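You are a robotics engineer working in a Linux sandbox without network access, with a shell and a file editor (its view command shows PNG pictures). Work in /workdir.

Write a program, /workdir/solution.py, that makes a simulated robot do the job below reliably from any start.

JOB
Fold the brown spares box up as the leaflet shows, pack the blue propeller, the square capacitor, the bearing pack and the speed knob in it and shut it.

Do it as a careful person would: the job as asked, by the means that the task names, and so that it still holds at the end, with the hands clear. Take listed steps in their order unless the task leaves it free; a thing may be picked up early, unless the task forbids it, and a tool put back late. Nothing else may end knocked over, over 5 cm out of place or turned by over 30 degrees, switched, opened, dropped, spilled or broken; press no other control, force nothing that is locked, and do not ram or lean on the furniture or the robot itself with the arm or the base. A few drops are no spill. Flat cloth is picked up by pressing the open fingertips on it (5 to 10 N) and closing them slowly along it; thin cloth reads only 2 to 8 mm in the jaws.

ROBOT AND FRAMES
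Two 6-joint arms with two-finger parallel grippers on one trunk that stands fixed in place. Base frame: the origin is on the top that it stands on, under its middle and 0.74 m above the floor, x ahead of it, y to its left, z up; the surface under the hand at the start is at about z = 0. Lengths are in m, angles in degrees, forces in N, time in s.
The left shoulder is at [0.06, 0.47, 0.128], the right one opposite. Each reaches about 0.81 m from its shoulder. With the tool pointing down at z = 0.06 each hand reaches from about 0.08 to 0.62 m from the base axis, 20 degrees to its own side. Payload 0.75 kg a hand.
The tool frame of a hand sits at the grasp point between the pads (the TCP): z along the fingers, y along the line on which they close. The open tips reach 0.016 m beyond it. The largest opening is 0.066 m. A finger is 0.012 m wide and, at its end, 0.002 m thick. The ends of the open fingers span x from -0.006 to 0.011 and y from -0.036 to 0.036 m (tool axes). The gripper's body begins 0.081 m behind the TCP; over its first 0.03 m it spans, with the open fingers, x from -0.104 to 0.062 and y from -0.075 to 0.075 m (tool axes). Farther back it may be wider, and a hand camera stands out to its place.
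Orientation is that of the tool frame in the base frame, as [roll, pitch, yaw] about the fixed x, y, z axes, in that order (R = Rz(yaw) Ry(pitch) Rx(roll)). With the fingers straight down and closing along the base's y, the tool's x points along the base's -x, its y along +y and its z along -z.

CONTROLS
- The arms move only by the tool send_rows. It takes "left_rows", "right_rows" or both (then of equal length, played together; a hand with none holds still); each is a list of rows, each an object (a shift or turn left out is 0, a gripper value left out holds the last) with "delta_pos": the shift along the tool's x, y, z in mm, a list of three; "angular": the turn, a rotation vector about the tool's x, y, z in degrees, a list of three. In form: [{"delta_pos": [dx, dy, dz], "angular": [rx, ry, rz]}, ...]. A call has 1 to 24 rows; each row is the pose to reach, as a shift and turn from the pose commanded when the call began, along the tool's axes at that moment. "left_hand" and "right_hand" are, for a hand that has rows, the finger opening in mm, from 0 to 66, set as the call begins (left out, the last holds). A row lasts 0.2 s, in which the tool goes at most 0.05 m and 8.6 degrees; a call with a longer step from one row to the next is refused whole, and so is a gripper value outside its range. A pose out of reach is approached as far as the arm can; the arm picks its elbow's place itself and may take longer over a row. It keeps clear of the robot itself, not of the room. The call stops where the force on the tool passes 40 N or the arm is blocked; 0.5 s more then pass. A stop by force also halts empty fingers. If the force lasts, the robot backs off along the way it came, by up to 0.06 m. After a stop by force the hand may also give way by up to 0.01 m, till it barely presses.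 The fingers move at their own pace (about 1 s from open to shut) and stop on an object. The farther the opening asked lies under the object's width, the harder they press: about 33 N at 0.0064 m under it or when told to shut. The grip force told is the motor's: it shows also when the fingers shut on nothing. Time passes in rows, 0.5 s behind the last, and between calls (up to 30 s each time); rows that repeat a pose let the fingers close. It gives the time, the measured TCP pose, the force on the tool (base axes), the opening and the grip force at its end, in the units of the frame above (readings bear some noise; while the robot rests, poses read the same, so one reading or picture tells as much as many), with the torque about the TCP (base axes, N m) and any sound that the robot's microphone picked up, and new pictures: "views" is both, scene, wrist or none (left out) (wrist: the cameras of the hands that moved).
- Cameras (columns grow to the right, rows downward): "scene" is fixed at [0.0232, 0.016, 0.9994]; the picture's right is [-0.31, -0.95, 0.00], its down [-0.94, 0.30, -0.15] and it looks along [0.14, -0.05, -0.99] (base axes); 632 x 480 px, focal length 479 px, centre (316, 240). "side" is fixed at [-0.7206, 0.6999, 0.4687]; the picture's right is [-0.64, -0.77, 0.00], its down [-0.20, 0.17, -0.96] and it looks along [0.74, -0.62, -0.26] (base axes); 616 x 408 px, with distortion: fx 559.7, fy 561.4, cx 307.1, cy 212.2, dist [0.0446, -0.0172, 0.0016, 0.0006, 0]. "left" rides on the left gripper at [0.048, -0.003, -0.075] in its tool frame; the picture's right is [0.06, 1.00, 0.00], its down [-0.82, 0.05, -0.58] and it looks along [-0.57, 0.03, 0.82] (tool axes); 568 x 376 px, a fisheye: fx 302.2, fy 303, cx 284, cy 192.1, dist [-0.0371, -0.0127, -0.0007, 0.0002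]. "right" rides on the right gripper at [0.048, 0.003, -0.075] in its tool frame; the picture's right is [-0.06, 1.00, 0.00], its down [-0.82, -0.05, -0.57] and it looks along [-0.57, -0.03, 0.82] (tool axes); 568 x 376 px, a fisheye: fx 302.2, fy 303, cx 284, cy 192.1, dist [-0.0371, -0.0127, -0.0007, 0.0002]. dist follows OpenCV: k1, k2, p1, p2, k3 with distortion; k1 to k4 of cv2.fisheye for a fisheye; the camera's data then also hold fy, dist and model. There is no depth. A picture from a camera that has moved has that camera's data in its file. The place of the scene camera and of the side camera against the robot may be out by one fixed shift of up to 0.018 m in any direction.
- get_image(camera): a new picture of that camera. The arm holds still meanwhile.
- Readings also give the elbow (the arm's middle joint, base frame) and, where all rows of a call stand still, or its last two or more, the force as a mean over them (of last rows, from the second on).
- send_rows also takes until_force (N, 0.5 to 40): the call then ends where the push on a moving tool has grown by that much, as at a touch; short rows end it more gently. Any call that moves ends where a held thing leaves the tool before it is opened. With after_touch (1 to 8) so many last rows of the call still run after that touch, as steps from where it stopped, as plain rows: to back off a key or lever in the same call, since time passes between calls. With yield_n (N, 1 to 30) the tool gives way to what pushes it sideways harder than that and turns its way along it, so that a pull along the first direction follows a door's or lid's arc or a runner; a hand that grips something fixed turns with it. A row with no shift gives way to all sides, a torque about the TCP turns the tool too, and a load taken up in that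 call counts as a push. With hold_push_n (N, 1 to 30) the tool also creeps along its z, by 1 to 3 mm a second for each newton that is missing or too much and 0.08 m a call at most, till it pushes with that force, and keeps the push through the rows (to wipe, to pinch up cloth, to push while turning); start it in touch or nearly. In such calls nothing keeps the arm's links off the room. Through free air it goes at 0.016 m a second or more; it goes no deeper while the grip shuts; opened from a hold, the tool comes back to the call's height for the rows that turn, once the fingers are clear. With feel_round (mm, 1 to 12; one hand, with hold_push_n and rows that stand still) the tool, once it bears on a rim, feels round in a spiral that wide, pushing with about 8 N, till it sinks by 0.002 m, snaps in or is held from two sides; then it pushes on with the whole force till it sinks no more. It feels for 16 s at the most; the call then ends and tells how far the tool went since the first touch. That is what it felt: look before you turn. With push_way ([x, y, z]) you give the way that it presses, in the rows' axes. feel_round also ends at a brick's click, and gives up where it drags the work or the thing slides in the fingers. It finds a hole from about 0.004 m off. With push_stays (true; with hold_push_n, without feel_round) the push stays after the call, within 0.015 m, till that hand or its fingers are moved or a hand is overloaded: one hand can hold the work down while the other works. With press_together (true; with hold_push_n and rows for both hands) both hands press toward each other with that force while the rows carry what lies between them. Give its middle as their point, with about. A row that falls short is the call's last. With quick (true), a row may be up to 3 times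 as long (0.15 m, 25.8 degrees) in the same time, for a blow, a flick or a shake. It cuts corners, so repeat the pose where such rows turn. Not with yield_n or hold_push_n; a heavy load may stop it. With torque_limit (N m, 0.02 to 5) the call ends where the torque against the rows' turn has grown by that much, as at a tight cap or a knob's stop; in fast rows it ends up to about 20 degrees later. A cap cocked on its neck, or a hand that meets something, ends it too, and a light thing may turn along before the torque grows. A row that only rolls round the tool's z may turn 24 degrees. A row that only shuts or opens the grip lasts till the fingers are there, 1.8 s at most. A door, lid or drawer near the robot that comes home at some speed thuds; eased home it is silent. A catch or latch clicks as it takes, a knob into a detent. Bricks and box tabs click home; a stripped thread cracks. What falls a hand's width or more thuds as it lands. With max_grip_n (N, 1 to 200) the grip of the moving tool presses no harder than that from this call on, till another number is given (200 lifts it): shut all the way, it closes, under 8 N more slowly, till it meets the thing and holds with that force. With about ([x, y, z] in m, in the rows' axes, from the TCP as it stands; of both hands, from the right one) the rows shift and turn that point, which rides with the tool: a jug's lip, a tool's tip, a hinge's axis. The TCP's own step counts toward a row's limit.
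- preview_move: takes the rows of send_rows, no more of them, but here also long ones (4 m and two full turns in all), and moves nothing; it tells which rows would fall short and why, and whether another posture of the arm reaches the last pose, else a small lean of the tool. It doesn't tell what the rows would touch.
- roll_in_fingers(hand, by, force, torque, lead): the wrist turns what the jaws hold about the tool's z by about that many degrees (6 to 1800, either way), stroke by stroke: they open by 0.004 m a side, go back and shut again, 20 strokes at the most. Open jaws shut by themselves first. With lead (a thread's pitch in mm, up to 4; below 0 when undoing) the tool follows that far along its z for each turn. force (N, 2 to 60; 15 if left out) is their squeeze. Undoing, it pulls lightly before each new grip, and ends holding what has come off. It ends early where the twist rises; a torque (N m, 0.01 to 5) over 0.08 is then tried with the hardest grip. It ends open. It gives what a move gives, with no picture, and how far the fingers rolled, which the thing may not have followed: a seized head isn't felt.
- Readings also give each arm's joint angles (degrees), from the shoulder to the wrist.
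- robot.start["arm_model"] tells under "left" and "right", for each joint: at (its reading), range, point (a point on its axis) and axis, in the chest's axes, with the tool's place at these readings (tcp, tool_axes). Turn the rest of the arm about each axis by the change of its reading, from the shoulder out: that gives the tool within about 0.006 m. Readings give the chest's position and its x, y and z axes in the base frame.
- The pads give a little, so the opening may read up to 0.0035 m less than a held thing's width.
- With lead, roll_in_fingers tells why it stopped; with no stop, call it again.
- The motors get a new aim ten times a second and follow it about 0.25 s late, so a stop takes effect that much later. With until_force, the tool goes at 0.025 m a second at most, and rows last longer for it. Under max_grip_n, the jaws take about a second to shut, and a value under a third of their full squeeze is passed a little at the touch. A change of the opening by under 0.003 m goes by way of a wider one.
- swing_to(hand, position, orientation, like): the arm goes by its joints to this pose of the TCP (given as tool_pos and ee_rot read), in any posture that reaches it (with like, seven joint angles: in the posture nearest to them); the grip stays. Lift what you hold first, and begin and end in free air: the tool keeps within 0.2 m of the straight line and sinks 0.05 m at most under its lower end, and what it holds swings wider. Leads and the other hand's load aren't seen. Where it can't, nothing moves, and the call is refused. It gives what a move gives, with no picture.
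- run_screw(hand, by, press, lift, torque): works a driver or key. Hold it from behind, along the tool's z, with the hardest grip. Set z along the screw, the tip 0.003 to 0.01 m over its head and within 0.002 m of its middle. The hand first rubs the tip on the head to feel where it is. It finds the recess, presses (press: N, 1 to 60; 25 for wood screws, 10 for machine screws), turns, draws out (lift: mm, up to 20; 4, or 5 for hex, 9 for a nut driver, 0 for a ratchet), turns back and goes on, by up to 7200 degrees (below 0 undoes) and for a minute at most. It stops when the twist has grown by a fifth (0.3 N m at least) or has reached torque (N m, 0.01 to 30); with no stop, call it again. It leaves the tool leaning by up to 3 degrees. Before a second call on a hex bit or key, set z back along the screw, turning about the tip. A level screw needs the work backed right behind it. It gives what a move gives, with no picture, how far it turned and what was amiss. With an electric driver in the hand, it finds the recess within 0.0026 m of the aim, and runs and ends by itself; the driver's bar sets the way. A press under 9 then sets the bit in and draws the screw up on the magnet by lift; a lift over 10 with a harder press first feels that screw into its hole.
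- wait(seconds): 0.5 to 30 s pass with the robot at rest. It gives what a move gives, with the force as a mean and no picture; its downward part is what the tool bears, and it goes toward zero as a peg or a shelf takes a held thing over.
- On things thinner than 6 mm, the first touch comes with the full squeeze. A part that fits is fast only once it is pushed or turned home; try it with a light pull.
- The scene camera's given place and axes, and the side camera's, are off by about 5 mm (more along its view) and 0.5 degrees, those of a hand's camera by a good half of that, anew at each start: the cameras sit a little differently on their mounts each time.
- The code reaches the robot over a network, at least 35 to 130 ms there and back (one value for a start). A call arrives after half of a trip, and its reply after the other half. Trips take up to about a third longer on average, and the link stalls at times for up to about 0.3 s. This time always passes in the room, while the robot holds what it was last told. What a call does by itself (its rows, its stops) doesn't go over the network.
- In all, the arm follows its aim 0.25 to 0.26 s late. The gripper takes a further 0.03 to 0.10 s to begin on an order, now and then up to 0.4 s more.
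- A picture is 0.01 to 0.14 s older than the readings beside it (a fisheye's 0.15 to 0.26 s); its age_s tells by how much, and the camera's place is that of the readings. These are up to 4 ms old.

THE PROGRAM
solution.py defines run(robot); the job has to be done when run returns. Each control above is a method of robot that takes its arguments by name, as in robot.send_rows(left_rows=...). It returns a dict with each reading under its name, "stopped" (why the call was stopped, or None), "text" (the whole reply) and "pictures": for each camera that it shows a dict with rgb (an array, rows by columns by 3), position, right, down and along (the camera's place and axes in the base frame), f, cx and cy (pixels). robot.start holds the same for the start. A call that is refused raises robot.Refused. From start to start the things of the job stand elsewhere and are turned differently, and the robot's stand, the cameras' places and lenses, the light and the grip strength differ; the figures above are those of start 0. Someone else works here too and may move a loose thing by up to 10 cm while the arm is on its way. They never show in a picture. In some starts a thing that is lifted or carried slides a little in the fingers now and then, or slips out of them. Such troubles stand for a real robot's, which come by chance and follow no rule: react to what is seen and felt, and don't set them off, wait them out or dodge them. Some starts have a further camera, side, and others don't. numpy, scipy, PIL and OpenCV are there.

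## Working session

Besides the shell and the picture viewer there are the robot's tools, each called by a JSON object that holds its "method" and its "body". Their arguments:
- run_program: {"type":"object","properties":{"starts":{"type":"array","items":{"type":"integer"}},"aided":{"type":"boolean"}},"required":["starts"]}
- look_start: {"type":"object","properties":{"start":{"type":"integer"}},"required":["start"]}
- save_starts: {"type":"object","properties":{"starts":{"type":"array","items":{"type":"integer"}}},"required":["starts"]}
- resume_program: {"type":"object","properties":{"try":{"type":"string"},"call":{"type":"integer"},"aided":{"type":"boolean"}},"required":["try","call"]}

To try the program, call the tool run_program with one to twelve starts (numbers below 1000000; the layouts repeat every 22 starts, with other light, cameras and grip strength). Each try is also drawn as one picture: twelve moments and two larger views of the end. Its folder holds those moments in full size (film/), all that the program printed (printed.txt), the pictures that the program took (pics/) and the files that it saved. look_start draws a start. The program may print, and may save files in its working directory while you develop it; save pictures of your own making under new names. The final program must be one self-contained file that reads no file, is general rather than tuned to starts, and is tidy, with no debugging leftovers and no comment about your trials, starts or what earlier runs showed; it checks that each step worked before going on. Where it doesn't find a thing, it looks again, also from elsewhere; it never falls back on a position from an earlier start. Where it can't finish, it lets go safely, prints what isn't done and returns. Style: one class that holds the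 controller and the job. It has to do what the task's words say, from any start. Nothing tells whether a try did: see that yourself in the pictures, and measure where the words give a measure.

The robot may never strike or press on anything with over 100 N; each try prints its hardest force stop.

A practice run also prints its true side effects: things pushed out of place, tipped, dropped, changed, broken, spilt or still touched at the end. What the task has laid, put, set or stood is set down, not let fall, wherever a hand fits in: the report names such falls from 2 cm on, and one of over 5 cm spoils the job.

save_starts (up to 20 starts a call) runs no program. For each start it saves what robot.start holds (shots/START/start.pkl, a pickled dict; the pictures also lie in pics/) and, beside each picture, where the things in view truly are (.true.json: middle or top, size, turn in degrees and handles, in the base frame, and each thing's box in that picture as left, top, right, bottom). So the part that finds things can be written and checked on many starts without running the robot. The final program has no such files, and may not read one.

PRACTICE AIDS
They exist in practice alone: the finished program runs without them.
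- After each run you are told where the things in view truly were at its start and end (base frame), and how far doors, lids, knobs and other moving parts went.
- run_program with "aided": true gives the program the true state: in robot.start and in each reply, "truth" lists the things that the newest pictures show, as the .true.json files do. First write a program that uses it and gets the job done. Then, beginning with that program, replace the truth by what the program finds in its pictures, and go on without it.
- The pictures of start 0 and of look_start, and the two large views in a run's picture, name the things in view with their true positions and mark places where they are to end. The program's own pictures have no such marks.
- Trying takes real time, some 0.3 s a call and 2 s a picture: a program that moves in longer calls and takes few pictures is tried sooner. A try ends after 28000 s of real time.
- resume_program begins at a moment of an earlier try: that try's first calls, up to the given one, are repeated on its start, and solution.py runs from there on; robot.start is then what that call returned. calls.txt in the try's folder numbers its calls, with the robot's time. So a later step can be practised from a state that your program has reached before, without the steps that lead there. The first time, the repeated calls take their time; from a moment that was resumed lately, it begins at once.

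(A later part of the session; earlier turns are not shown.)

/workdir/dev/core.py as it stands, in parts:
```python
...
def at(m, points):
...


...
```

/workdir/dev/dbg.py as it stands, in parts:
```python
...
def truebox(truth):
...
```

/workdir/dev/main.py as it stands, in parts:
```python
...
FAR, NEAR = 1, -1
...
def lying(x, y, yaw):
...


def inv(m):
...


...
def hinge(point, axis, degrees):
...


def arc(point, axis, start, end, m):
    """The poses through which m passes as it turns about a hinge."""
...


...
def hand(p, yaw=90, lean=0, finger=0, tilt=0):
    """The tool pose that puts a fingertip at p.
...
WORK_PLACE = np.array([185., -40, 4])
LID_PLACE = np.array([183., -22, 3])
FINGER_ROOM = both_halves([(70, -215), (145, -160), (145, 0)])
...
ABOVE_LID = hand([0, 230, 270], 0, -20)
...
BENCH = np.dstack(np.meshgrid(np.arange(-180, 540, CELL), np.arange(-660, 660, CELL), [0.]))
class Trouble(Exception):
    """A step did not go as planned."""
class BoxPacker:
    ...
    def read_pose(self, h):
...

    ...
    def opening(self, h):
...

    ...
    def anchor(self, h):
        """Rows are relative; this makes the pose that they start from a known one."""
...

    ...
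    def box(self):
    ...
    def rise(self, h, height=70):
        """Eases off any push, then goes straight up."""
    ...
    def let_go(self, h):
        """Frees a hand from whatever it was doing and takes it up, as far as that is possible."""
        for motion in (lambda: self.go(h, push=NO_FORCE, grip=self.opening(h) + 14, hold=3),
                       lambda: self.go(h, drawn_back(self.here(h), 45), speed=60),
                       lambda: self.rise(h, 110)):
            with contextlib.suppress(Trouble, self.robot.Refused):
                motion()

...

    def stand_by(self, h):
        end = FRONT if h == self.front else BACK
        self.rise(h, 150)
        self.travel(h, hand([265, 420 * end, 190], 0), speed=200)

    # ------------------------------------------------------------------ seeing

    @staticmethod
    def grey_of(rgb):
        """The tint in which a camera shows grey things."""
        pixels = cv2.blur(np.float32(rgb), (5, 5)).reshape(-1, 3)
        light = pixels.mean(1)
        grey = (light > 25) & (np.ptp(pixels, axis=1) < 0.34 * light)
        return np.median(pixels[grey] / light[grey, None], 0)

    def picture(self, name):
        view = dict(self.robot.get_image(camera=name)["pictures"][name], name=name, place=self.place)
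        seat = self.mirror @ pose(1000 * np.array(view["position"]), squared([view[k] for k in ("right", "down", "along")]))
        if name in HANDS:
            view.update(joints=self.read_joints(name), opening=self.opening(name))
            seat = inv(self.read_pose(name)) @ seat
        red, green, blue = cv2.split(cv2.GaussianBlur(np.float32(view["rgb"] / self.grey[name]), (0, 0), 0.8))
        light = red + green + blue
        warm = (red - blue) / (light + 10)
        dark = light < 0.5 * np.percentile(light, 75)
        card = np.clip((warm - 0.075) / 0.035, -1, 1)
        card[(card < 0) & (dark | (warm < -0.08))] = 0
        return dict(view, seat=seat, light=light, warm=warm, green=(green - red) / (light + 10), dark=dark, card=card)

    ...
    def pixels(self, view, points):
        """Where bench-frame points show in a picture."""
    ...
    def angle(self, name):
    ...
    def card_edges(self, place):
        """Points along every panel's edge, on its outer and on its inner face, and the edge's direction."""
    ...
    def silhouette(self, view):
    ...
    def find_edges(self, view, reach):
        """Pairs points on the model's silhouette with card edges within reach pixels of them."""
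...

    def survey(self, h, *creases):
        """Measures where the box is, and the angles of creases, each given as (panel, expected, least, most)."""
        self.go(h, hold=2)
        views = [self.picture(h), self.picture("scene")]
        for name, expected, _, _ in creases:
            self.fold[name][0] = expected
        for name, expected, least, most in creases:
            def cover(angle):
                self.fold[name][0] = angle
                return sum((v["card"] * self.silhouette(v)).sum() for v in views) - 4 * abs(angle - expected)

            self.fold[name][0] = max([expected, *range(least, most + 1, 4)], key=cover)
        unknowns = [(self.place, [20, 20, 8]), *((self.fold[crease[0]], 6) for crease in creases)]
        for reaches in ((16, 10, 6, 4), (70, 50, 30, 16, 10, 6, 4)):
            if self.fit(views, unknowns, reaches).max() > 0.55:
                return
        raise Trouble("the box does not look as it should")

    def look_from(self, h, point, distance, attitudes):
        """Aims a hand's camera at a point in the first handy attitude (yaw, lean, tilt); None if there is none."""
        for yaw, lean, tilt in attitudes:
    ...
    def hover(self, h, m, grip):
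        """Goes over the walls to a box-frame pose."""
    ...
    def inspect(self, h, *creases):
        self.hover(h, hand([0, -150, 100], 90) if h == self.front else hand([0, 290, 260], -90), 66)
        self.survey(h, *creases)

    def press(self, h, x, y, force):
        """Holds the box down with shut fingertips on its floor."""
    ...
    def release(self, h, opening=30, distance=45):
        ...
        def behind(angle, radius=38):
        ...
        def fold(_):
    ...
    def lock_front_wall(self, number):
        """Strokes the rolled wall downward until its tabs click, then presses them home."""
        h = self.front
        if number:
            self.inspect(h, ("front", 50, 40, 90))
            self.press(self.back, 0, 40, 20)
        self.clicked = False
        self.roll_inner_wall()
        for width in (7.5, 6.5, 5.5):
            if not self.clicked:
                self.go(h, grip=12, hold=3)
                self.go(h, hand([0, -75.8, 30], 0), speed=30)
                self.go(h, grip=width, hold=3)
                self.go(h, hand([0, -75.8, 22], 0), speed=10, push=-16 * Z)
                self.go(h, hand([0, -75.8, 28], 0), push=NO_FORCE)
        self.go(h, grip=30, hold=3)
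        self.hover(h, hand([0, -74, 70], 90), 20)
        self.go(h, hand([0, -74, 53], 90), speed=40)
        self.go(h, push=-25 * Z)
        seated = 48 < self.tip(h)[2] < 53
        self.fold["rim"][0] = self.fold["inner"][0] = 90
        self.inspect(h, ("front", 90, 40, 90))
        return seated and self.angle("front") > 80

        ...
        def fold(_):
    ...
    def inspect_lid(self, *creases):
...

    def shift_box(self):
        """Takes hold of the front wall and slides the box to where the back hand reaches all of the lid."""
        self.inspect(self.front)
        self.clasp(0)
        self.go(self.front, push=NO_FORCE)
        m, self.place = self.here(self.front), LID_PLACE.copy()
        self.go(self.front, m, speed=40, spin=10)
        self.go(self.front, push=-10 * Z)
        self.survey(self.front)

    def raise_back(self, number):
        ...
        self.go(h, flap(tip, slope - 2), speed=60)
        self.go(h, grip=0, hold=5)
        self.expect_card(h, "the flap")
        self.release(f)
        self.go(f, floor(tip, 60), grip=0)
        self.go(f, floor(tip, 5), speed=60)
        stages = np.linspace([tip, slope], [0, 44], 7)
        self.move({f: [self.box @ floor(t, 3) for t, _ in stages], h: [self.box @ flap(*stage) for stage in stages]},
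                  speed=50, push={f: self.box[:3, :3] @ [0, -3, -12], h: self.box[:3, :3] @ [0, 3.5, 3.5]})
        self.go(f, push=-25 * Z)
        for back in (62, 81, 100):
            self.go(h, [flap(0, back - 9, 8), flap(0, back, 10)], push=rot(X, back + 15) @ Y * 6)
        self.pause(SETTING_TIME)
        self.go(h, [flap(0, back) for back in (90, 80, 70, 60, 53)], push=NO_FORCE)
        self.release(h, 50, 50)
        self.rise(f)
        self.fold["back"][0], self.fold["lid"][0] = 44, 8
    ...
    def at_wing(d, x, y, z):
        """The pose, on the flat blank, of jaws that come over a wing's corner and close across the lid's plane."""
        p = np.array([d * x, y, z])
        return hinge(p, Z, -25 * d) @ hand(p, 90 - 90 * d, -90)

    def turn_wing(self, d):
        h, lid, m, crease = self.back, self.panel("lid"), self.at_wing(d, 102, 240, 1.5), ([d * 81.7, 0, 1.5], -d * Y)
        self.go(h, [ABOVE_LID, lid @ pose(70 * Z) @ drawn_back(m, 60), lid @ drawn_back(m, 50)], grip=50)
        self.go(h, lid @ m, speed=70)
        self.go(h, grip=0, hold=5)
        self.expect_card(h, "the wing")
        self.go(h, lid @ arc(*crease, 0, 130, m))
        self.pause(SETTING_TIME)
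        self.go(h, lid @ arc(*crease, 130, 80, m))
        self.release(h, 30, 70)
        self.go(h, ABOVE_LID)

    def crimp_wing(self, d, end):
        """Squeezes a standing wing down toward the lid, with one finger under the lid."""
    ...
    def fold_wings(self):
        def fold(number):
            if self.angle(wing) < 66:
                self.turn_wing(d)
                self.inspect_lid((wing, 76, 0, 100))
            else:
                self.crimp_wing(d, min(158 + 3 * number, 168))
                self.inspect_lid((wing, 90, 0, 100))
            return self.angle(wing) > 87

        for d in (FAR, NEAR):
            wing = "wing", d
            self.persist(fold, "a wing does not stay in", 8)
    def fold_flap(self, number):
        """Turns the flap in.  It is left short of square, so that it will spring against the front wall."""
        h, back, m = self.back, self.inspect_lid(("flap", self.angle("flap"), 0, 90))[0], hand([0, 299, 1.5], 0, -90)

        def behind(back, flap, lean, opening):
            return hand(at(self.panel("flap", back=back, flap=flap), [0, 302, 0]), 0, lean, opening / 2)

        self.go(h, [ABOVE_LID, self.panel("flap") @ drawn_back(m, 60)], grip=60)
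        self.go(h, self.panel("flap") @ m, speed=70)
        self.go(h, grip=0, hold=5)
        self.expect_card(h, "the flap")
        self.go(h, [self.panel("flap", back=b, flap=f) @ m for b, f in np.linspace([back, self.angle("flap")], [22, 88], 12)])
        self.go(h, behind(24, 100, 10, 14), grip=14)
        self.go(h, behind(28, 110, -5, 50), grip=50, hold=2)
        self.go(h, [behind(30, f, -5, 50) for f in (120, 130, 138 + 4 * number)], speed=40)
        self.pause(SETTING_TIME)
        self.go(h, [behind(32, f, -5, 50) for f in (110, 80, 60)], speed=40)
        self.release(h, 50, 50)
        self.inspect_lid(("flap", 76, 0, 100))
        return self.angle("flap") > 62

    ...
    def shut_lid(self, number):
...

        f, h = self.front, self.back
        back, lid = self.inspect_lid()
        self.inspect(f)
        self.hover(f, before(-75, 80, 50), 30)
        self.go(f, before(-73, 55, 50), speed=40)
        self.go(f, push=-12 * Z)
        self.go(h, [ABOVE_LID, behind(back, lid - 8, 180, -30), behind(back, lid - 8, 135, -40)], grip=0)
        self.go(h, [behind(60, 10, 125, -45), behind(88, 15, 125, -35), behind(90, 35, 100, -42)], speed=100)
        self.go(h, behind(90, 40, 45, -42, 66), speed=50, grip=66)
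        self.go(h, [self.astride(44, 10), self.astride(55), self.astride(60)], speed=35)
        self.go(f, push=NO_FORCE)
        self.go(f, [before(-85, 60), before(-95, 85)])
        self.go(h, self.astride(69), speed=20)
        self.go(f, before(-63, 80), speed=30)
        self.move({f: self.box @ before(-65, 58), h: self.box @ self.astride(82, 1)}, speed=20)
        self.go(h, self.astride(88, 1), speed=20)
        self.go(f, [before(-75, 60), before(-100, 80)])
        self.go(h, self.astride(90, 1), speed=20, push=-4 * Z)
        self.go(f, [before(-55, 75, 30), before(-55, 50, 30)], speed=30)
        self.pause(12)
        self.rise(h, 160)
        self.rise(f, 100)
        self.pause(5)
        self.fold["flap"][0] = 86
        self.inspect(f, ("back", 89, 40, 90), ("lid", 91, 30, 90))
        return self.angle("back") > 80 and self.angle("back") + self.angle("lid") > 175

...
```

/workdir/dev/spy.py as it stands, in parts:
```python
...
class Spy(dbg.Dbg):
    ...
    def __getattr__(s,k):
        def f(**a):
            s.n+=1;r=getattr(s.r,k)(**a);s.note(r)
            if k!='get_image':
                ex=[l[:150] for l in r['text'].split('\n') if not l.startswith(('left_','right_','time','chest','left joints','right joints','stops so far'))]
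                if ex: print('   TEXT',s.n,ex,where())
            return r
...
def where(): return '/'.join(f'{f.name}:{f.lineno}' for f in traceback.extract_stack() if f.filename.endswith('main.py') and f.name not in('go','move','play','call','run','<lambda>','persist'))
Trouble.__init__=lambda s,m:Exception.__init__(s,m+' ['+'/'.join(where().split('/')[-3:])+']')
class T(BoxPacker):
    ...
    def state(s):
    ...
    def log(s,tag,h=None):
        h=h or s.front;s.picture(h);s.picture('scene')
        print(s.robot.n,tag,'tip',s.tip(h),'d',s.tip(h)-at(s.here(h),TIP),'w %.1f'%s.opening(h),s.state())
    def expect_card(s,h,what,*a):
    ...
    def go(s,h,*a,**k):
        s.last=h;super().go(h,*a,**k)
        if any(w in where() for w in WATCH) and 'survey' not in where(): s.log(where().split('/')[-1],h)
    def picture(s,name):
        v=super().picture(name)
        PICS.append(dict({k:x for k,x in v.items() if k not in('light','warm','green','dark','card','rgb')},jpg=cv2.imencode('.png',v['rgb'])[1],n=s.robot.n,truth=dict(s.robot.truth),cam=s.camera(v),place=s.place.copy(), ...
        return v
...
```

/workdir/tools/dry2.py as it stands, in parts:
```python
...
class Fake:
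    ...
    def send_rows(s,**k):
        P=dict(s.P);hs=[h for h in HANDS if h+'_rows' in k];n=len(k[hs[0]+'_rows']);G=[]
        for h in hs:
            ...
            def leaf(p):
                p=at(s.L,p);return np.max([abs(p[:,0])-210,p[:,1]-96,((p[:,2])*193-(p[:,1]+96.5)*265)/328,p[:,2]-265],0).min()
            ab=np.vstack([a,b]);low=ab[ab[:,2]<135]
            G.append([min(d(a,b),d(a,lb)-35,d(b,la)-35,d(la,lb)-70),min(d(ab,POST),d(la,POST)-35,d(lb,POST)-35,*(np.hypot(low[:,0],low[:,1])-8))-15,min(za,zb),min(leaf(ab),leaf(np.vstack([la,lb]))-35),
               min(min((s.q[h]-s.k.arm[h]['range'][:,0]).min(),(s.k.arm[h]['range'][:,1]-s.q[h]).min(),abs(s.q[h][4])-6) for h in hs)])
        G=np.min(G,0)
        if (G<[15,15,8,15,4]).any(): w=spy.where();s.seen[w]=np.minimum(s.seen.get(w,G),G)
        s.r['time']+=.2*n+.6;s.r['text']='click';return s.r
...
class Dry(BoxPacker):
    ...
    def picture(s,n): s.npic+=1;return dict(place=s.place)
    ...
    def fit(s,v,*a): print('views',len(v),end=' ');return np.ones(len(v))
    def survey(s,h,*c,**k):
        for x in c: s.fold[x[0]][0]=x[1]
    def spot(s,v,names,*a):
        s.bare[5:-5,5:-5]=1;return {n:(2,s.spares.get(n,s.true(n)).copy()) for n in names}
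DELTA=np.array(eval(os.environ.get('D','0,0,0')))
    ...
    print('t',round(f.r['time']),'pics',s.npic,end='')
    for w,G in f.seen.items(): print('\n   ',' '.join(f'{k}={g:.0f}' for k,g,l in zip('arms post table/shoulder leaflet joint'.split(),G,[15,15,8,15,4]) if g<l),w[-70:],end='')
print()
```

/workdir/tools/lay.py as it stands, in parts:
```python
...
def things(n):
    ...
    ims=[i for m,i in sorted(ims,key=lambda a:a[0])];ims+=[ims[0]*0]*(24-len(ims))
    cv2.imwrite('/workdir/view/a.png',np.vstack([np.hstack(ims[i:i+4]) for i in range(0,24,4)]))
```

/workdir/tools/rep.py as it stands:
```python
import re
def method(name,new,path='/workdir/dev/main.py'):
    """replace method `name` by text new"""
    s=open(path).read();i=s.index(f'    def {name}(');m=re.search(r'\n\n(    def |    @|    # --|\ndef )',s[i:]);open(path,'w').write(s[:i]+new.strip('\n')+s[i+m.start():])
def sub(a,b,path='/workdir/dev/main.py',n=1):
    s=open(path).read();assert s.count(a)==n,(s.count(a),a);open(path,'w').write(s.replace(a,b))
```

```bash
cd /workdir; tools/o | cut -c1-170 | head -90
```

```text
== 058_start7
432 survey [67 84] err [-0.6  0.   0.2] 
435 card? the front wall w 8.5
439 card? the ear w 1.9
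443 paused tip [73.7 37.6 32.7] d [ 1.1  2.2 -0.3] w 1.9 err [-1.5  2.1  0.9] fBE=158
444 card? the ear w 1.9
451 survey [68 88] ear11~92 err [-0.7 -0.7  0.2] fBE=94
459 survey [66 89] err [-0.7 -0.1  0.1] 
462 card? the front wall w 8.5
467 card? the ear w 1.9
471 paused tip [-75.6  38.4  32.4] d [-3.   3.  -0.6] w 1.9 err [ 0.   2.2 -0.5] nBE=160
472 card? the ear w 1.9
479 survey [74 96] ear-11~92 err [-0.3 -0.8  0.2] nBE=95
== 7 fold the back ears in @482 t=704 real=84
486 survey [72 94] back~1 lid~-1 err [-0.6 -0.7  0.2] 
489 rise:388 tip [ 66.2 -75.6  99.6] d [ 0.7 -2.  -0.4] w 30.3 err [-0.6 -0.7  0.2] 
493 survey [63 91] err [-1.1 -0.2  0. ] 
497 clasp:884 tip [ -0.4 -75.   35.3] d [-0.4  0.8  1.3] w 35.5 err [-1.1 -0.2  0. ] 
500 clasp:885 tip [ -0.5 -75.1  34.8] d [-0.5  0.7  0.8] w 8.5 err [-1.1 -0.2  0.1] IW=93
500 card? the front wall w 8.5
503 clasp:887 tip [ -0.5 -75.2  34.8] d [-0.5  0.6  0.8] w 8.5 err [-1.1 -0.2  0.1] 
506 shift_box:1072 tip [ -0.5 -75.2  34.8] d [-0.5  0.6  0.8] w 8.5 err [-1.1 -0.2  0.1] 
509 shift_box:1074 tip [ -1.2 -75.1  34.7] d [-1.2  0.7  0.7] w 8.5 err [ 0.3  0.  -0.5] 
512 shift_box:1075 tip [ -1.  -74.6  34.6] d [-1.   1.2  0.6] w 8.5 err [ 0.  -0.4 -0.5] 
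515 survey [69 86] err [-1.1  2.   0.1] 
519 raise_back:1094 tip [  1.2 274.7 228.5] d [ 1.2  1.1 -0.1] w 65.5 err [-1.2  1.9  0.1] 
522 raise_back:1095 tip [ -0.7 -98.   30.5] d [-0.9 -0.5  0.8] w 8.5 err [-1.5 17.  -0.3] tilt33 
525 raise_back:1096 tip [  0.7 235.9 205. ] d [0.7 0.5 0.2] w 65.5 err [-2.  17.5 -0.1] tilt34 
528 raise_back:1097 tip [  0.2 235.4 203.6] d [ 0.1 -0.1 -1.2] w 1.9 err [-2.  17.6 -0.1] tilt34 
528 card? the flap w 1.9
531 release:876 tip [ -0.6 -99.   30.1] d [-0.8 -1.5  0.4] w 8.5 err [-2.  17.7 -0.1] tilt34 
534 release:877 tip [   0.  -100.2   29.2] d [-0.1 -2.6 -0.4] w 30.3 err [-1.9 17.2 -0.1] tilt33 WT=87
537 release:878 tip [  -0.3 -122.3   67.4] d [-0.5  0.2  0.3] w 30.3 err [-1.7 17.1 -0.1] tilt32 
540 raise_back:1100 tip [ -0.4 -26.6 108.6] d [-0.4 -0.6  0.1] w 0.0 err [-1.6 17.1 -0.2] tilt32 
543 raise_back:1101 tip [-0.7  3.5 63.5] d [-0.7 -1.1  0.8] w 0.0 err [-1.5 17.  -0.2] tilt32 
   TEXT 545 ['stopped in row 3 (left hand): the force on the tool passed its limit at 43 N (the readings are from after the stop); the commanded pose is now the mea'] rai
Trying again, because stopped in row 3 (left hand): the force on the tool passed its limit at 43 N (the readings are from after the stop); the commanded pose is now the m
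554 survey [69 92] back~15 lid~1 err [-0.7 -0.3  0.3] LID=6 BW=10
558 survey [50 91] err [-1.1  0.3  0.2] 
562 clasp:884 tip [ -0.1 -78.3  32. ] d [-0.1 -2.5 -2. ] w 35.5 err [-1.2  0.4  0.2] 
565 clasp:885 tip [ -0.9 -80.   30.2] d [-0.9 -4.2 -3.8] w 8.5 err [-1.3  4.7  0.2] 
565 card? the front wall w 8.5
568 clasp:887 tip [ -0.9 -79.9  30.2] d [-0.9 -4.1 -3.8] w 8.5 err [-1.3  4.7  0.2] 
571 shift_box:1072 tip [ -0.9 -79.9  30.2] d [-0.9 -4.1 -3.8] w 8.5 err [-1.3  4.8  0.1] 
574 shift_box:1074 tip [ -0.3 -79.6  31.3] d [-0.3 -3.8 -2.7] w 8.5 err [-1.3  4.5 -0.3] 
577 shift_box:1075 tip [ -0.3 -78.8  30. ] d [-0.3 -3.  -4. ] w 8.5 err [-1.2  3.8 -0.3] 
580 survey [59 86] err [-1.2  2.3  0.3] 
584 raise_back:1094 tip [ -0.4 292.2 190.2] d [-0.4 -0.3 -0.8] w 65.9 err [-1.2  2.3  0.3] 
587 raise_back:1095 tip [ -1.3 -90.2  29.2] d [-0.7 -4.8 -5. ] w 8.5 err [-1.4  9.7  0.4] tilt17 
590 raise_back:1096 tip [  0.  253.8 166. ] d [ 0.  -0.4 -1.2] w 65.9 err [-1.5  9.7  0.5] tilt17 
593 raise_back:1097 tip [ -1.8 253.  164.9] d [-1.8 -1.2 -2.2] w 1.9 err [-1.5 10.   0.5] tilt17 
593 card? the flap w 1.9
596 release:876 tip [ -1.2 -90.6  29.5] d [-0.6 -5.1 -4.8] w 8.5 err [-1.5  9.9  0.5] tilt17 
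599 release:877 tip [ -0.9 -90.3  30.4] d [-0.4 -4.9 -3.8] w 30.3 err [-1.2  8.8  0.5] tilt16 BW=12
602 release:878 tip [   0.3 -102.5   74. ] d [ 0.8 -2.7 -2.9] w 30.3 err [-1.1  8.8  0.5] tilt16 
605 raise_back:1100 tip [ 1.1 -2.8 86.5] d [ 1.1 -3.2 -4. ] w 0.0 err [-1.1  8.7  0.5] tilt16 
608 raise_back:1101 tip [-0.7 14.5 34.4] d [-0.7 -3.4 -4. ] w 0.0 err [-1.   8.6  0.4] tilt16 
612 raise_back:1105 tip [-1.5 20.4  2.9] d [-1.5 -4.6 -0.1] w 0.0 err [-3.4 -2.9  0.1] BW=25 FL=-8
615 raise_back:1107 tip [ -0.8 181.5 195.3] d [-0.8  0.6  2.3] w 1.9 err [-3.5 -3.1  0.1] BW=48 FL=-16
618 raise_back:1107 tip [ -1.1 114.3 217.9] d [-1.1  1.2  2.1] w 1.9 err [-3.5 -3.3  0.2] BW=69
621 raise_back:1107 tip [ -1.3  42.1 217.1] d [-1.3  0.6  2. ] w 1.9 err [-3.5 -3.5  0.2] BW=90
624 paused tip [ -1.2  41.1 216.8] d [-1.2 -0.4  1.7] w 1.9 err [-3.7 -3.7  0.3] 
627 raise_back:1109 tip [  0.4 210.2 180.6] d [0.4 0.5 5.9] w 1.9 err [-3.7 -4.2  0.3] BW=42 FL=-6
630 release:877 tip [  0.7 211.3 176.4] d [0.7 1.6 1.7] w 50.3 err [-3.7 -4.3  0.3] FL=-3
633 release:878 tip [ -0.4 239.8 213.6] d [-0.4  0.1 -1. ] w 50.3 err [-3.7 -4.3  0.3] 
636 rise:388 tip [-0.1 22.8 65.3] d [-0.1 -2.2 -4.7] w 0.0 err [-3.8 -5.4  0.2] 
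640 survey [64 92] back~46 lid~7 err [-0.7  0.3  0.2] 
== 8 fold the back wall up @640 t=833 real=237
643 card? the wing w 1.9
647 paused tip [ 67.4 167.9 137.3] d [-1.3 -0.4  1.9] w 1.9 err [11.9 -2.9  5.3] tilt2 fW=124 LID=14 BW=38
655 survey [65 93] back~43 lid~7 wing1~77 err [-0.4  0.4  0.3] 
664 paused tip [ 45.5 181.  121.7] d [-9.2 -1.9 -2.3] w 11.8 err [ 16.9   3.  -10.1] fW=72 LID=10 BW=42
670 survey [56 92] back~45 lid~6 wing1~-0 err [-0.7  0.6  0.2] 
673 card? the wing w 0.0
Trying again, because the wing is not between the fingers [fold:1154/turn_wing:1126/expect_card:872].
680 card? the wing w 0.0
Trying again, because the wing is not between the fingers [fold:1154/turn_wing:1126/expect_card:872].
687 card? the wing w 0.0
Trying again, because the wing is not between the fingers [fold:1154/turn_wing:1126/expect_card:872].
694 card? the wing w 0.0
Trying again, because the wing is not between the fingers [fold:1154/turn_wing:1126/expect_card:872].
701 card? the wing w 0.0
Trying again, because the wing is not between the fingers [fold:1154/turn_wing:1126/expect_card:872].
708 card? the wing w 0.0
Trying again, because the wing is not between the fingers [fold:1154/turn_wing:1126/expect_card:872].
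FAIL @ 712   line 1163, in fold_wings;  line 419, in persist;main.Trouble: a wing does not stay in [fold_wings:1163];
05:07:01
```

```bash
cd /workdir && cat > tools/off.py <<'EOF'
# offline helpers on a run's pics.pkl
import sys,pickle,glob,os;sys.path[:0]=['/workdir/dev']
from spy import *
import dbg
class Off(BoxPacker):
    def __init__(s,run):
        s.dir=sorted(glob.glob(f'/workdir/runs/{run}*'))[-1];d=pickle.load(open(s.dir+'/pics.pkl','rb'));s.__dict__.update(d);s.bare=np.zeros(BENCH.shape[:2],bool)
    def view(s,p):
        v=dict(p,rgb=cv2.imdecode(p['jpg'],1));return s.develop(v)
    def at_n(s,n): return next(p for p in s.pics if p['n']>=n)
    def truth(s,p):
        B=s.mirror@dbg.truebox(p['truth']);y=B[:3,1];sg=int(s.mirror[1,1]);N={'FW':'front','WT':'rim','IW':'inner','BW':'back','LID':'lid','FL':'flap'}
        for c,d in(('R',sg),('L',-sg)): N.update({c+'S':('side',d),c+'W':('wing',d),c+'FE':('ear',d,-1),c+'BE':('ear',d,1)})
        return np.array([B[0,3],B[1,3],np.degrees(np.arctan2(-y[0],y[1]))]),{N[k]:t['now'] for k,t in p['truth'].items() if k in N}
    def draw(s,v,sc=2):
        im=cv2.resize(v['rgb'][...,::-1],None,fx=sc,fy=sc,interpolation=cv2.INTER_CUBIC);P=lambda p:tuple(int(round((x+.5)*sc-.5)) for x in np.clip(p,-9999,9999))
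        F=s.card_edges(v['place'])[0]
        for p in s.pixels(v,F).reshape(-1,2): cv2.circle(im,P(p),0,(255,255,0),1)
        face,index,found,normal=s.find_edges(v,4);m=((found-s.pixels(v,F[face,index]))*normal).sum(1)
        for p,e in zip(found,m): cv2.circle(im,P(p),2,(0,255,0) if abs(e)<2.5 else (0,0,255),-1)
        return im
EOF
PYTHONPATH=tools python3 - <<'EOF'
from rep import *
sub('''            seat = inv(self.read_pose(name)) @ seat
        red, green, blue = cv2.split(cv2.GaussianBlur(np.float32(view["rgb"] / self.grey[name]), (0, 0), 0.8))''','''            seat = inv(self.read_pose(name)) @ seat
        return self.develop(dict(view, seat=seat))

    def develop(self, view):
        """Adds colour channels to a view; "card" is 1 on card, -1 off it and 0 where a gripper may hide it."""
        red, green, blue = cv2.split(cv2.GaussianBlur(np.float32(view["rgb"] / self.grey[view["name"]]), (0, 0), 0.8))''')
sub("return dict(view, seat=seat, light","return dict(view, light")
from off import *
s=Off('058');last=None
for p in s.pics:
    t=p['truth'].get('leaflet')
    if t and t['centre']!=last: last=t['centre'];print(p['n'],t['n'],last,p['where'])
print([p['n'] for p in s.pics if p['truth']['leaflet']['n']==p['n'] and p['n']>620])
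ims=[]
for n in (492,654):
    p=s.at_n(n);v=s.view(p);s.fold=p['fold'];v['place'],A=s.truth(s.at_n(n+1))
    for k,a in A.items(): s.fold[k][0]=a
    print(A);ims.append(s.draw(v,2))
cv2.imwrite('view/a.png',np.vstack(ims))
EOF
```

```text
Traceback (most recent call last):
  File "<stdin>", line 10, in <module>
  File "/workdir/tools/off.py", line 3, in <module>
    from spy import *
  File "/workdir/dev/spy.py", line 3, in <module>
    from main import *
  File "/workdir/dev/main.py", line 15, in <module>
    import cv2
ModuleNotFoundError: No module named 'cv2'
```

View /workdir/view/a.png

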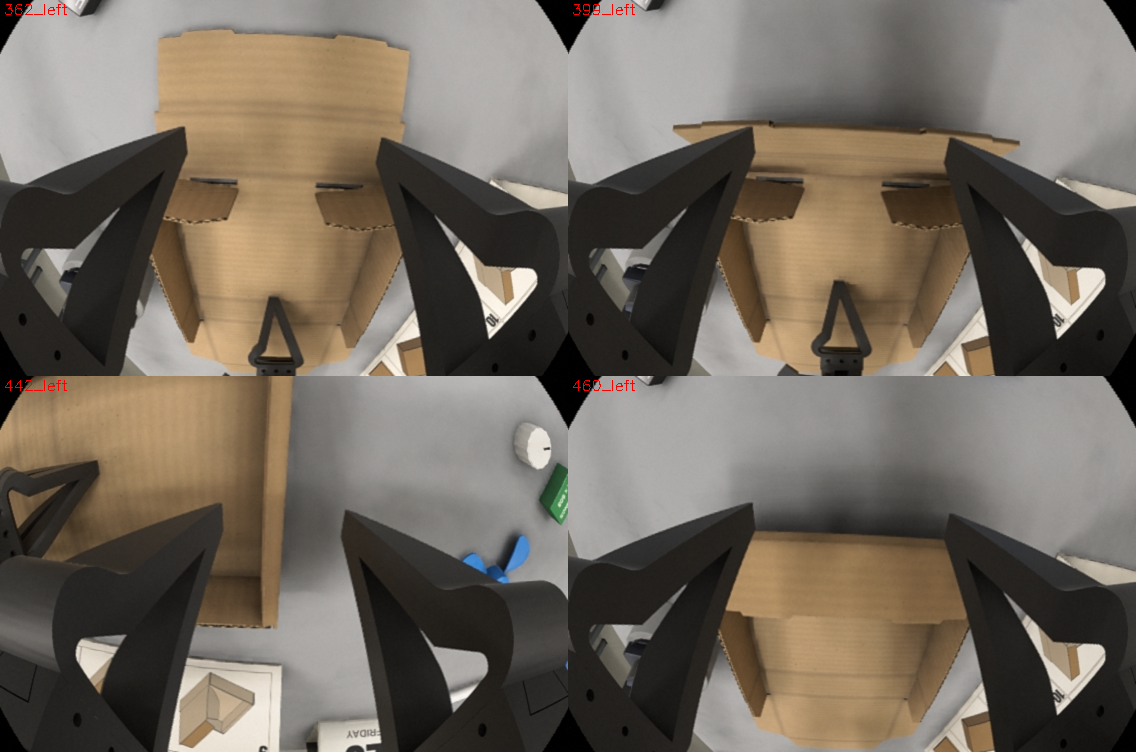

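```bash
cd /workdir && printf '#!/bin/bash\ncd /workdir; PYTHONPATH=/workdir/tools:$PYTHONPATH exec python3 "$@"\n' > tools/py && chmod +x tools/py && tools/py - <<'EOF'
from off import *
s=Off('058');last=None
for p in s.pics:
    t=p['truth'].get('leaflet')
    if t and t['centre']!=last: last=t['centre'];print(p['n'],t['n'],last,p['where'])
print([p['n'] for p in s.pics if p['truth']['leaflet']['n']==p['n'] and p['n']>620])
ims=[]
for n in (492,654):
    p=s.at_n(n);v=s.view(p);s.fold=p['fold'];v['place'],A=s.truth(s.at_n(n+1))
    print({k:round(a[0]) for k,a in s.fold.items()})
    for k,a in A.items(): s.fold[k][0]=a
    ims.append(s.draw(v,1.5))
cv2.imwrite('view/a.png',np.hstack(ims))
EOF
```

```text
431 343 [0.442, -0.115, 0.133] fold_back_ears:1060/fold:1052/inspect:855/survey:577
[]
{'floor': 0, 'front': 88, 'rim': 90, 'inner': 90, 'back': 1, 'lid': -1, 'flap': 0, ('side', 1): 83, ('wing', 1): 0, ('ear', 1, -1): 92, ('ear', 1, 1): 92, ('side', -1): 85, ('wing', -1): 0, ('ear', -1, -1): 92, ('ear', -1, 1): 92}
{'floor': 0, 'front': 88, 'rim': 90, 'inner': 90, 'back': 46, 'lid': 7, 'flap': 0, ('side', 1): 83, ('wing', 1): 0, ('ear', 1, -1): 92, ('ear', 1, 1): 92, ('side', -1): 85, ('wing', -1): 0, ('ear', -1, -1): 92, ('ear', -1, 1): 92}
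```

View /workdir/view/a.png

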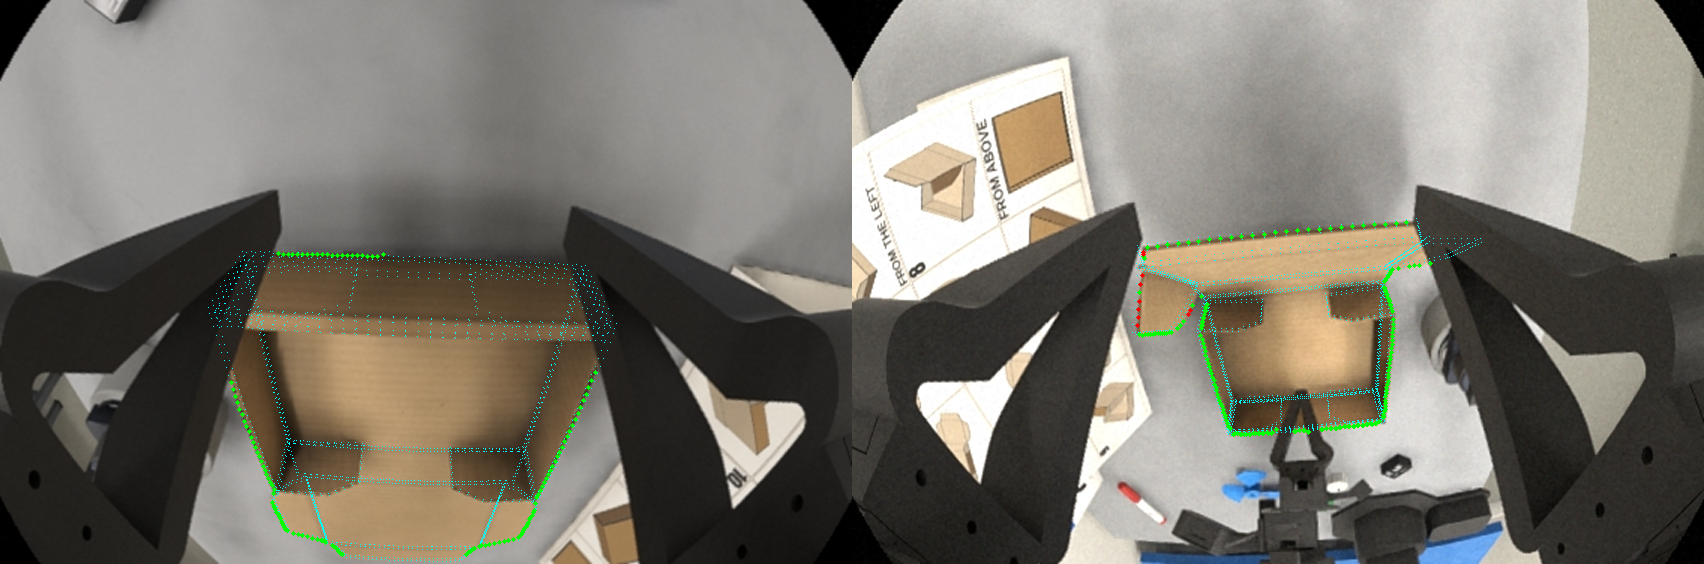

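```bash
cd /workdir && tools/py - <<'EOF'
from off import *
from lay import things
from clear import cloud
s=Off('058');l=things(7)['leaflet'];print(l['size'],l['yaw'])
L=s.mirror@lying(l['centre'][0]*1000,l['centre'][1]*1000,l['yaw'])
C=np.array([[-210,-96.5,0],[210,-96.5,0],[210,96,265],[-210,96,265]]);P=np.vstack([np.linspace(C[i],C[(i+1)%4],60) for i in range(4)])
ims=[]
for n in (640,655,664,670):
    p=s.at_n(n);v=s.view(p);im=v['rgb'][...,::-1].copy()
    for q in s.pixels(v,at(L,P)): cv2.circle(im,tuple(map(int,q)),1,(0,0,255),-1)
    ims.append(im[:330,150:]);print(p['n'],p['name'])
cv2.imwrite('view/a.png',np.vstack([np.hstack(ims[:2]),np.hstack(ims[2:])]))
EOF
```

```text
[0.42, 0.193, 0.265] -97.0
640 scene
655 scene
664 scene
670 scene
```

View /workdir/view/a.png

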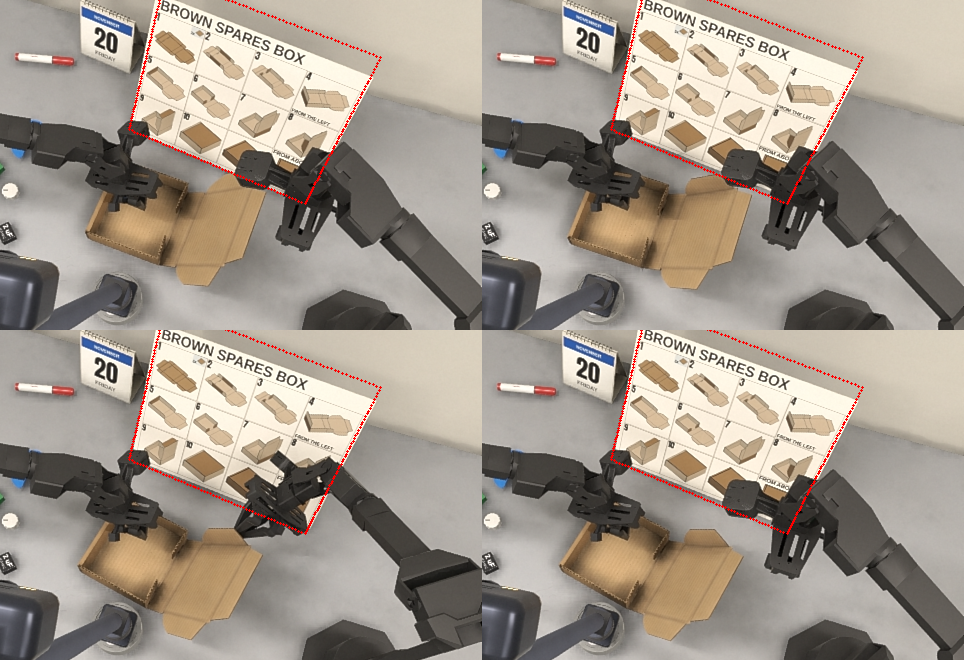

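```bash
cd /workdir && tools/py - <<'EOF'
from off import *
s=Off('058');ref=cv2.imread(glob.glob('shots/7/pics/*scene.png')[0],0)[15:45,360:440];last=None
for p in s.pics+[None]:
    if p and p['name']!='scene': continue
    im=cv2.imdecode(p['jpg'],0) if p else None
    if im is None: break
    loc=cv2.minMaxLoc(cv2.matchTemplate(im,ref,cv2.TM_CCOEFF_NORMED))[3]
    if loc!=last: print(p['n'],loc);last=loc
v=s.view(s.at_n(640));from lay import things
l=things(7)['leaflet'];L=s.mirror@lying(l['centre'][0]*1000,l['centre'][1]*1000,l['yaw'])
for y in (40,50,60,70): print(y,s.pixels(v,at(L,[210,y,265]))-[150,0])
EOF
```

```text
432 (360, 15)
647 (362, 12)
40 [370.6  82.7]
50 [372.4  78.1]
60 [374.2  73.6]
70 [376.1  69.2]
```

```bash
cd /workdir && tools/py - <<'EOF'
from rep import *
D='/workdir/tools/dry2.py'
sub("((p[:,2])*193-(p[:,1]+96.5)*265)/328","((p[:,2])*151-(p[:,1]+96.5)*265)/305",D)
sub("abs(s.q[h][4])-6","abs(s.q[h][4])-14",D)
sub("G<[15,15,8,15,4]","G<[12,15,5,30,4]",D);sub("G,[15,15,8,15,4]","G,[12,15,5,30,4]",D)
sub("        for x in c: s.fold[x[0]][0]=x[1]\n","        for x in c: s.fold[x[0]][0]=x[1]\n        if s.angle('back')==44: s.fold['back'][0]=float(os.environ.get('B',44))\n",D)
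sub("LID_PLACE = np.array([183., -22, 3])","LID_PLACE = np.array([183., -22, 10])")
sub('''        self.fold["rim"][0] = self.fold["inner"][0] = 90
''','''        for name in ("rim", "inner", ("side", FAR), ("side", NEAR)):
            self.fold[name][0] = 89.5
''')
sub('''        self.hover(h, hand([0, -150, 100], 90) if h == self.front else hand([0, 290, 260], -90), 66)
''','''        """Surveys the box from above the end of it that is nearest to the hand."""
        y = self.card_edges((0, 0, 0))[0][..., 1]
        self.hover(h, hand([0, y.min() + 10, 150], 90) if h == self.front else hand([0, y.max() - 30, 295], -90), 66)
''')
sub('''                       lambda: self.rise(h, 110)):''','''                       lambda: self.rise(h, 110), lambda: self.anchor(h)):''')
sub('''        def fold(number):
            if self.angle(wing) < 66:
                self.turn_wing(d)
                self.inspect_lid((wing, 76, 0, 100))
            else:
                self.crimp_wing(d, min(158 + 3 * number, 168))
                self.inspect_lid((wing, 90, 0, 100))
            return self.angle(wing) > 87
''','''        def fold(number):
            self.steady()
            self.inspect_lid((wing, self.angle(wing), 0, 100))
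            if self.angle(wing) > 87:
                return True
            if self.angle(wing) < 66:
                self.turn_wing(d)
            else:
                self.crimp_wing(d, min(155 + 3 * number, 168))
            return False
''')
sub('''    @staticmethod
    def at_wing(''','''    def steady(self):
        """Has the front hand hold the box down, unless it already does."""
        if not self.push[self.front].any():
            self.inspect(self.front)
            if (abs(self.place - LID_PLACE) > [10, 14, 3]).any():
                self.shift_box()
                self.release(self.front)
            self.press(self.front, 0, 25, 25)

    @staticmethod
    def at_wing(''')
sub('''        h, back, m = self.back, self.inspect_lid(''','''        self.steady()
        h, back, m = self.back, self.inspect_lid(''')
sub("arc(*crease, 0, 130, m)","arc(*crease, 0, 138, m)");sub("arc(*crease, 130, 80, m)","arc(*crease, 138, 82, m)")
EOF
for B in 44 31; do B=$B python3 tools/dry2.py 3 12 6 4 2>&1 | cut -c1-200; done
```

```text
# 6 t 1356 pics 12
    leaflet=24 stand_by:424/travel:399
    joint=1 fold_sides:955/fold_side:925/press:867
    joint=1 fold_sides:955/fold_side:925/press:868
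    joint=4 fold_sides:955/fold_side:925/press:866/hover:854/rise:388
    joint=1 fold_front_ears:964/fold:960/press:866/hover:854/rise:388
    joint=2 fold_front_ears:964/fold:960/press:867
    joint=2 fold_front_ears:964/fold:960/press:868
    joint=2 raise_front:992/scoop_front:974/hover:854/rise:388
    joint=3 raise_front:993/press:867
    joint=3 raise_front:993/press:868
    joint=3 lock_front_wall:1037/press:866/hover:854/rise:388
    joint=3 lock_front_wall:1037/press:867
    joint=3 lock_front_wall:1037/press:868
    joint=3 fold_back_ears:1065/hover:854/rise:388
    leaflet=9 fold_wings:1181/fold:1174/turn_wing:1139
    leaflet=8 fold_wings:1181/fold:1174/turn_wing:1140
    leaflet=10 fold_wings:1181/fold:1174/turn_wing:1141
    leaflet=24 fold_wings:1181/fold:1174/turn_wing:1143
    joint=-7 shut_lid:1253
    joint=-5 shut_lid:1254
    arms=1 shut_lid:1269/inspect:860/hover:855/travel:399
# 4 t 1357 pics 12
    joint=1 fold_sides:955/fold_side:925/press:867
    joint=1 fold_sides:955/fold_side:925/press:868
    joint=4 fold_sides:955/fold_side:925/press:866/hover:854/rise:388
    joint=1 fold_front_ears:964/fold:960/press:866/hover:854/rise:388
    joint=2 fold_front_ears:964/fold:960/press:867
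    joint=2 fold_front_ears:964/fold:960/press:868
    joint=2 raise_front:992/scoop_front:974/hover:854/rise:388
    joint=3 raise_front:993/press:867
    joint=3 raise_front:993/press:868
    joint=3 lock_front_wall:1037/press:866/hover:854/rise:388
    joint=3 lock_front_wall:1037/press:867
    joint=3 lock_front_wall:1037/press:868
    joint=3 fold_back_ears:1065/hover:854/rise:388
    leaflet=29 fold_wings:1181/fold:1174/turn_wing:1139
    leaflet=30 fold_wings:1181/fold:1174/turn_wing:1140
    joint=-6 shut_lid:1253
    joint=-5 shut_lid:1254
    arms=1 shut_lid:1269/inspect:860/hover:855/travel:399

# 6 t 1355 pics 12
    leaflet=24 stand_by:424/travel:399
    joint=1 fold_sides:955/fold_side:925/press:867
    joint=1 fold_sides:955/fold_side:925/press:868
    joint=4 fold_sides:955/fold_side:925/press:866/hover:854/rise:388
    joint=1 fold_front_ears:964/fold:960/press:866/hover:854/rise:388
    joint=2 fold_front_ears:964/fold:960/press:867
    joint=2 fold_front_ears:964/fold:960/press:868
    joint=2 raise_front:992/scoop_front:974/hover:854/rise:388
    joint=3 raise_front:993/press:867
    joint=3 raise_front:993/press:868
    joint=3 lock_front_wall:1037/press:866/hover:854/rise:388
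    joint=3 lock_front_wall:1037/press:867
    joint=3 lock_front_wall:1037/press:868
    joint=3 fold_back_ears:1065/hover:854/rise:388
    leaflet=-22 fold_wings:1181/fold:1174/turn_wing:1139
    leaflet=-20 fold_wings:1181/fold:1174/turn_wing:1140
    leaflet=-15 fold_wings:1181/fold:1174/turn_wing:1141
    leaflet=4 fold_wings:1181/fold:1174/turn_wing:1143
    table/shoulder=-11 fold_flap:1191
    table/shoulder=-29 fold_flap:1192
    table/shoulder=-29 fold_flap:1193
    table/shoulder=-10 shut_lid:1251
    joint=-7 shut_lid:1253
    joint=-5 shut_lid:1254
    arms=1 shut_lid:1269/inspect:860/hover:855/travel:399
# 4 t 1357 pics 12
    joint=1 fold_sides:955/fold_side:925/press:867
    joint=1 fold_sides:955/fold_side:925/press:868
    joint=4 fold_sides:955/fold_side:925/press:866/hover:854/rise:388
    joint=1 fold_front_ears:964/fold:960/press:866/hover:854/rise:388
    joint=2 fold_front_ears:964/fold:960/press:867
    joint=2 fold_front_ears:964/fold:960/press:868
    joint=2 raise_front:992/scoop_front:974/hover:854/rise:388
    joint=3 raise_front:993/press:867
    joint=3 raise_front:993/press:868
    joint=3 lock_front_wall:1037/press:866/hover:854/rise:388
    joint=3 lock_front_wall:1037/press:867
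    joint=3 lock_front_wall:1037/press:868
    joint=3 fold_back_ears:1065/hover:854/rise:388
    leaflet=-7 fold_wings:1181/fold:1174/turn_wing:1139
    leaflet=-2 fold_wings:1181/fold:1174/turn_wing:1140
    leaflet=5 fold_wings:1181/fold:1174/turn_wing:1141
    leaflet=26 fold_wings:1181/fold:1174/turn_wing:1143
    table/shoulder=-11 fold_flap:1191
    table/shoulder=-29 fold_flap:1192
    table/shoulder=-29 fold_flap:1193
    table/shoulder=-10 shut_lid:1251
    joint=-6 shut_lid:1253
    joint=-5 shut_lid:1254
    arms=1 shut_lid:1269/inspect:860/hover:855/travel:399
```

```bash
cd /workdir && tools/py - <<'EOF'
from rep import *
sub("LID_PLACE = np.array([183., -22, 10])","LID_PLACES = {NEAR: np.array([188., -28, 1]), FAR: np.array([172., -28, 14])}")
sub('''    def shift_box(self):
        """Takes hold of the front wall and slides the box to where the back hand reaches all of the lid."""''','''    def shift_box(self, place):
        """Takes hold of the front wall and slides the box to a place."""''')
sub("LID_PLACE.copy()","place.copy()")
sub('''        self.shift_box()
        self.travel''','''        self.shift_box(LID_PLACES[NEAR])
        self.travel''')
method('steady','''
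    def steady(self, place):
        """Has the front hand hold the box down at a place where the back hand has room for its work."""
        if not self.push[self.front].any():
            self.inspect(self.front)
        if (abs(self.place - place) > [8, 12, 2.5]).any():
            self.shift_box(place)
            self.release(self.front)
        if not self.push[self.front].any():
            self.press(self.front, 0, 25, 25)
''')
sub('''            self.steady()
''','''            self.steady(LID_PLACES[d])
''')
sub('''        self.steady()
''','''        self.steady(LID_PLACES[NEAR])
''')
sub("hinge(p, Z, -25 * d)","hinge(p, Z, -22 * d)")
sub("self.at_wing(d, 102, 240, 1.5)","self.at_wing(d, 106, 242, 1.5)")
sub("behind(60, 10, 125, -45), behind(88, 15, 125, -35), behind(90, 35, 100, -42)","behind(60, 10, 125, -40), behind(88, 15, 125, -33), behind(90, 35, 100, -36)")
sub("behind(90, 40, 45, -42, 66)","behind(90, 40, 45, -38, 66)")
sub('''        self.rise(h, 160)
        self.rise(f, 100)
''','''        self.hover(h, ABOVE_LID, 66)
        self.rise(f, 100)
''')
sub('''speed=50, push={f: self.box[:3, :3] @ [0, -3, -12], h: self.box[:3, :3] @ [0, 3.5, 3.5]})''','''speed=25, push={f: -8 * Z, h: self.box[:3, :3] @ [0, 3, 3]})''')
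method('survey','''
    def survey(self, h, *creases):
        """Measures where the box is, and the angles of creases, each given as (panel, expected, least, most)."""
        self.go(h, hold=2)
        views = [self.picture(h), self.picture("scene")]
        for name, expected, _, _ in creases:
            self.fold[name][0] = expected
        for reaches in ((16, 10, 6), (70, 50, 30, 16, 10)):
            self.fit(views, [(self.place, [20, 20, 8])], reaches)
            for name, expected, least, most in creases:
                def cover(angle):
                    self.fold[name][0] = angle
                    return sum((v["card"] * self.silhouette(v)).sum() for v in views) - 4 * abs(angle - expected)

                self.fold[name][0] = max([expected, *range(least, most + 1, 4)], key=cover)
            unknowns = [(self.place, [20, 20, 8]), *((self.fold[crease[0]], 6) for crease in creases)]
            if self.fit(views, unknowns, (16, 10, 6, 4)).min() > 0.6:
                return
        raise Trouble("the box does not look as it should")
''')
D='/workdir/tools/dry2.py'
sub("abs(s.q[h][4])-14","abs(s.q[h][4])-8",D)
sub("        if any(w in where() for w in WATCH) and 'survey' not in where()","        if any(w in where().split('/')[-1] for w in WATCH)",'/workdir/dev/spy.py')
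sub("'w %.1f'%s.opening(h),s.state())","'w %.1f'%s.opening(h),'F%.0f'%np.linalg.norm(s.reply[h+'_ft_force']),s.state())",'/workdir/dev/spy.py')
sub("print('   TEXT',s.n,ex,where())","print('   TEXT',s.n,[e[:90] for e in ex],where()[-50:],*([r['left_ft_force'],r['right_ft_force']] if r['stopped'] else []))",'/workdir/dev/spy.py')
sub("Exception.__init__(s,m+","Exception.__init__(s,m[:60]+",'/workdir/dev/spy.py')
EOF
for B in 44 34; do B=$B python3 tools/dry2.py 6 12 6 4 2>&1 | cut -c1-200; done;  tools/m "6,12,load='056_start7',watch=('crimp','shut')"
```

```text
# 6 t 1365 pics 33
    leaflet=24 stand_by:424/travel:399
    leaflet=28 lock_front_wall:1038/press:867/hover:856/travel:399
# 4 t 1366 pics 33

# 6 t 1363 pics 33
    leaflet=24 stand_by:424/travel:399
    leaflet=28 lock_front_wall:1038/press:867/hover:856/travel:399
    table/shoulder=2 leaflet=19 fold_wings:1183/fold:1176/turn_wing:1141
    table/shoulder=-2 leaflet=21 fold_wings:1183/fold:1176/turn_wing:1142
    table/shoulder=-2 leaflet=22 fold_wings:1183/fold:1176/turn_wing:1143
# 4 t 1364 pics 33
    table/shoulder=3 fold_wings:1183/fold:1176/turn_wing:1141
    table/shoulder=-2 fold_wings:1183/fold:1176/turn_wing:1142
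    table/shoulder=-2 fold_wings:1183/fold:1176/turn_wing:1143
```

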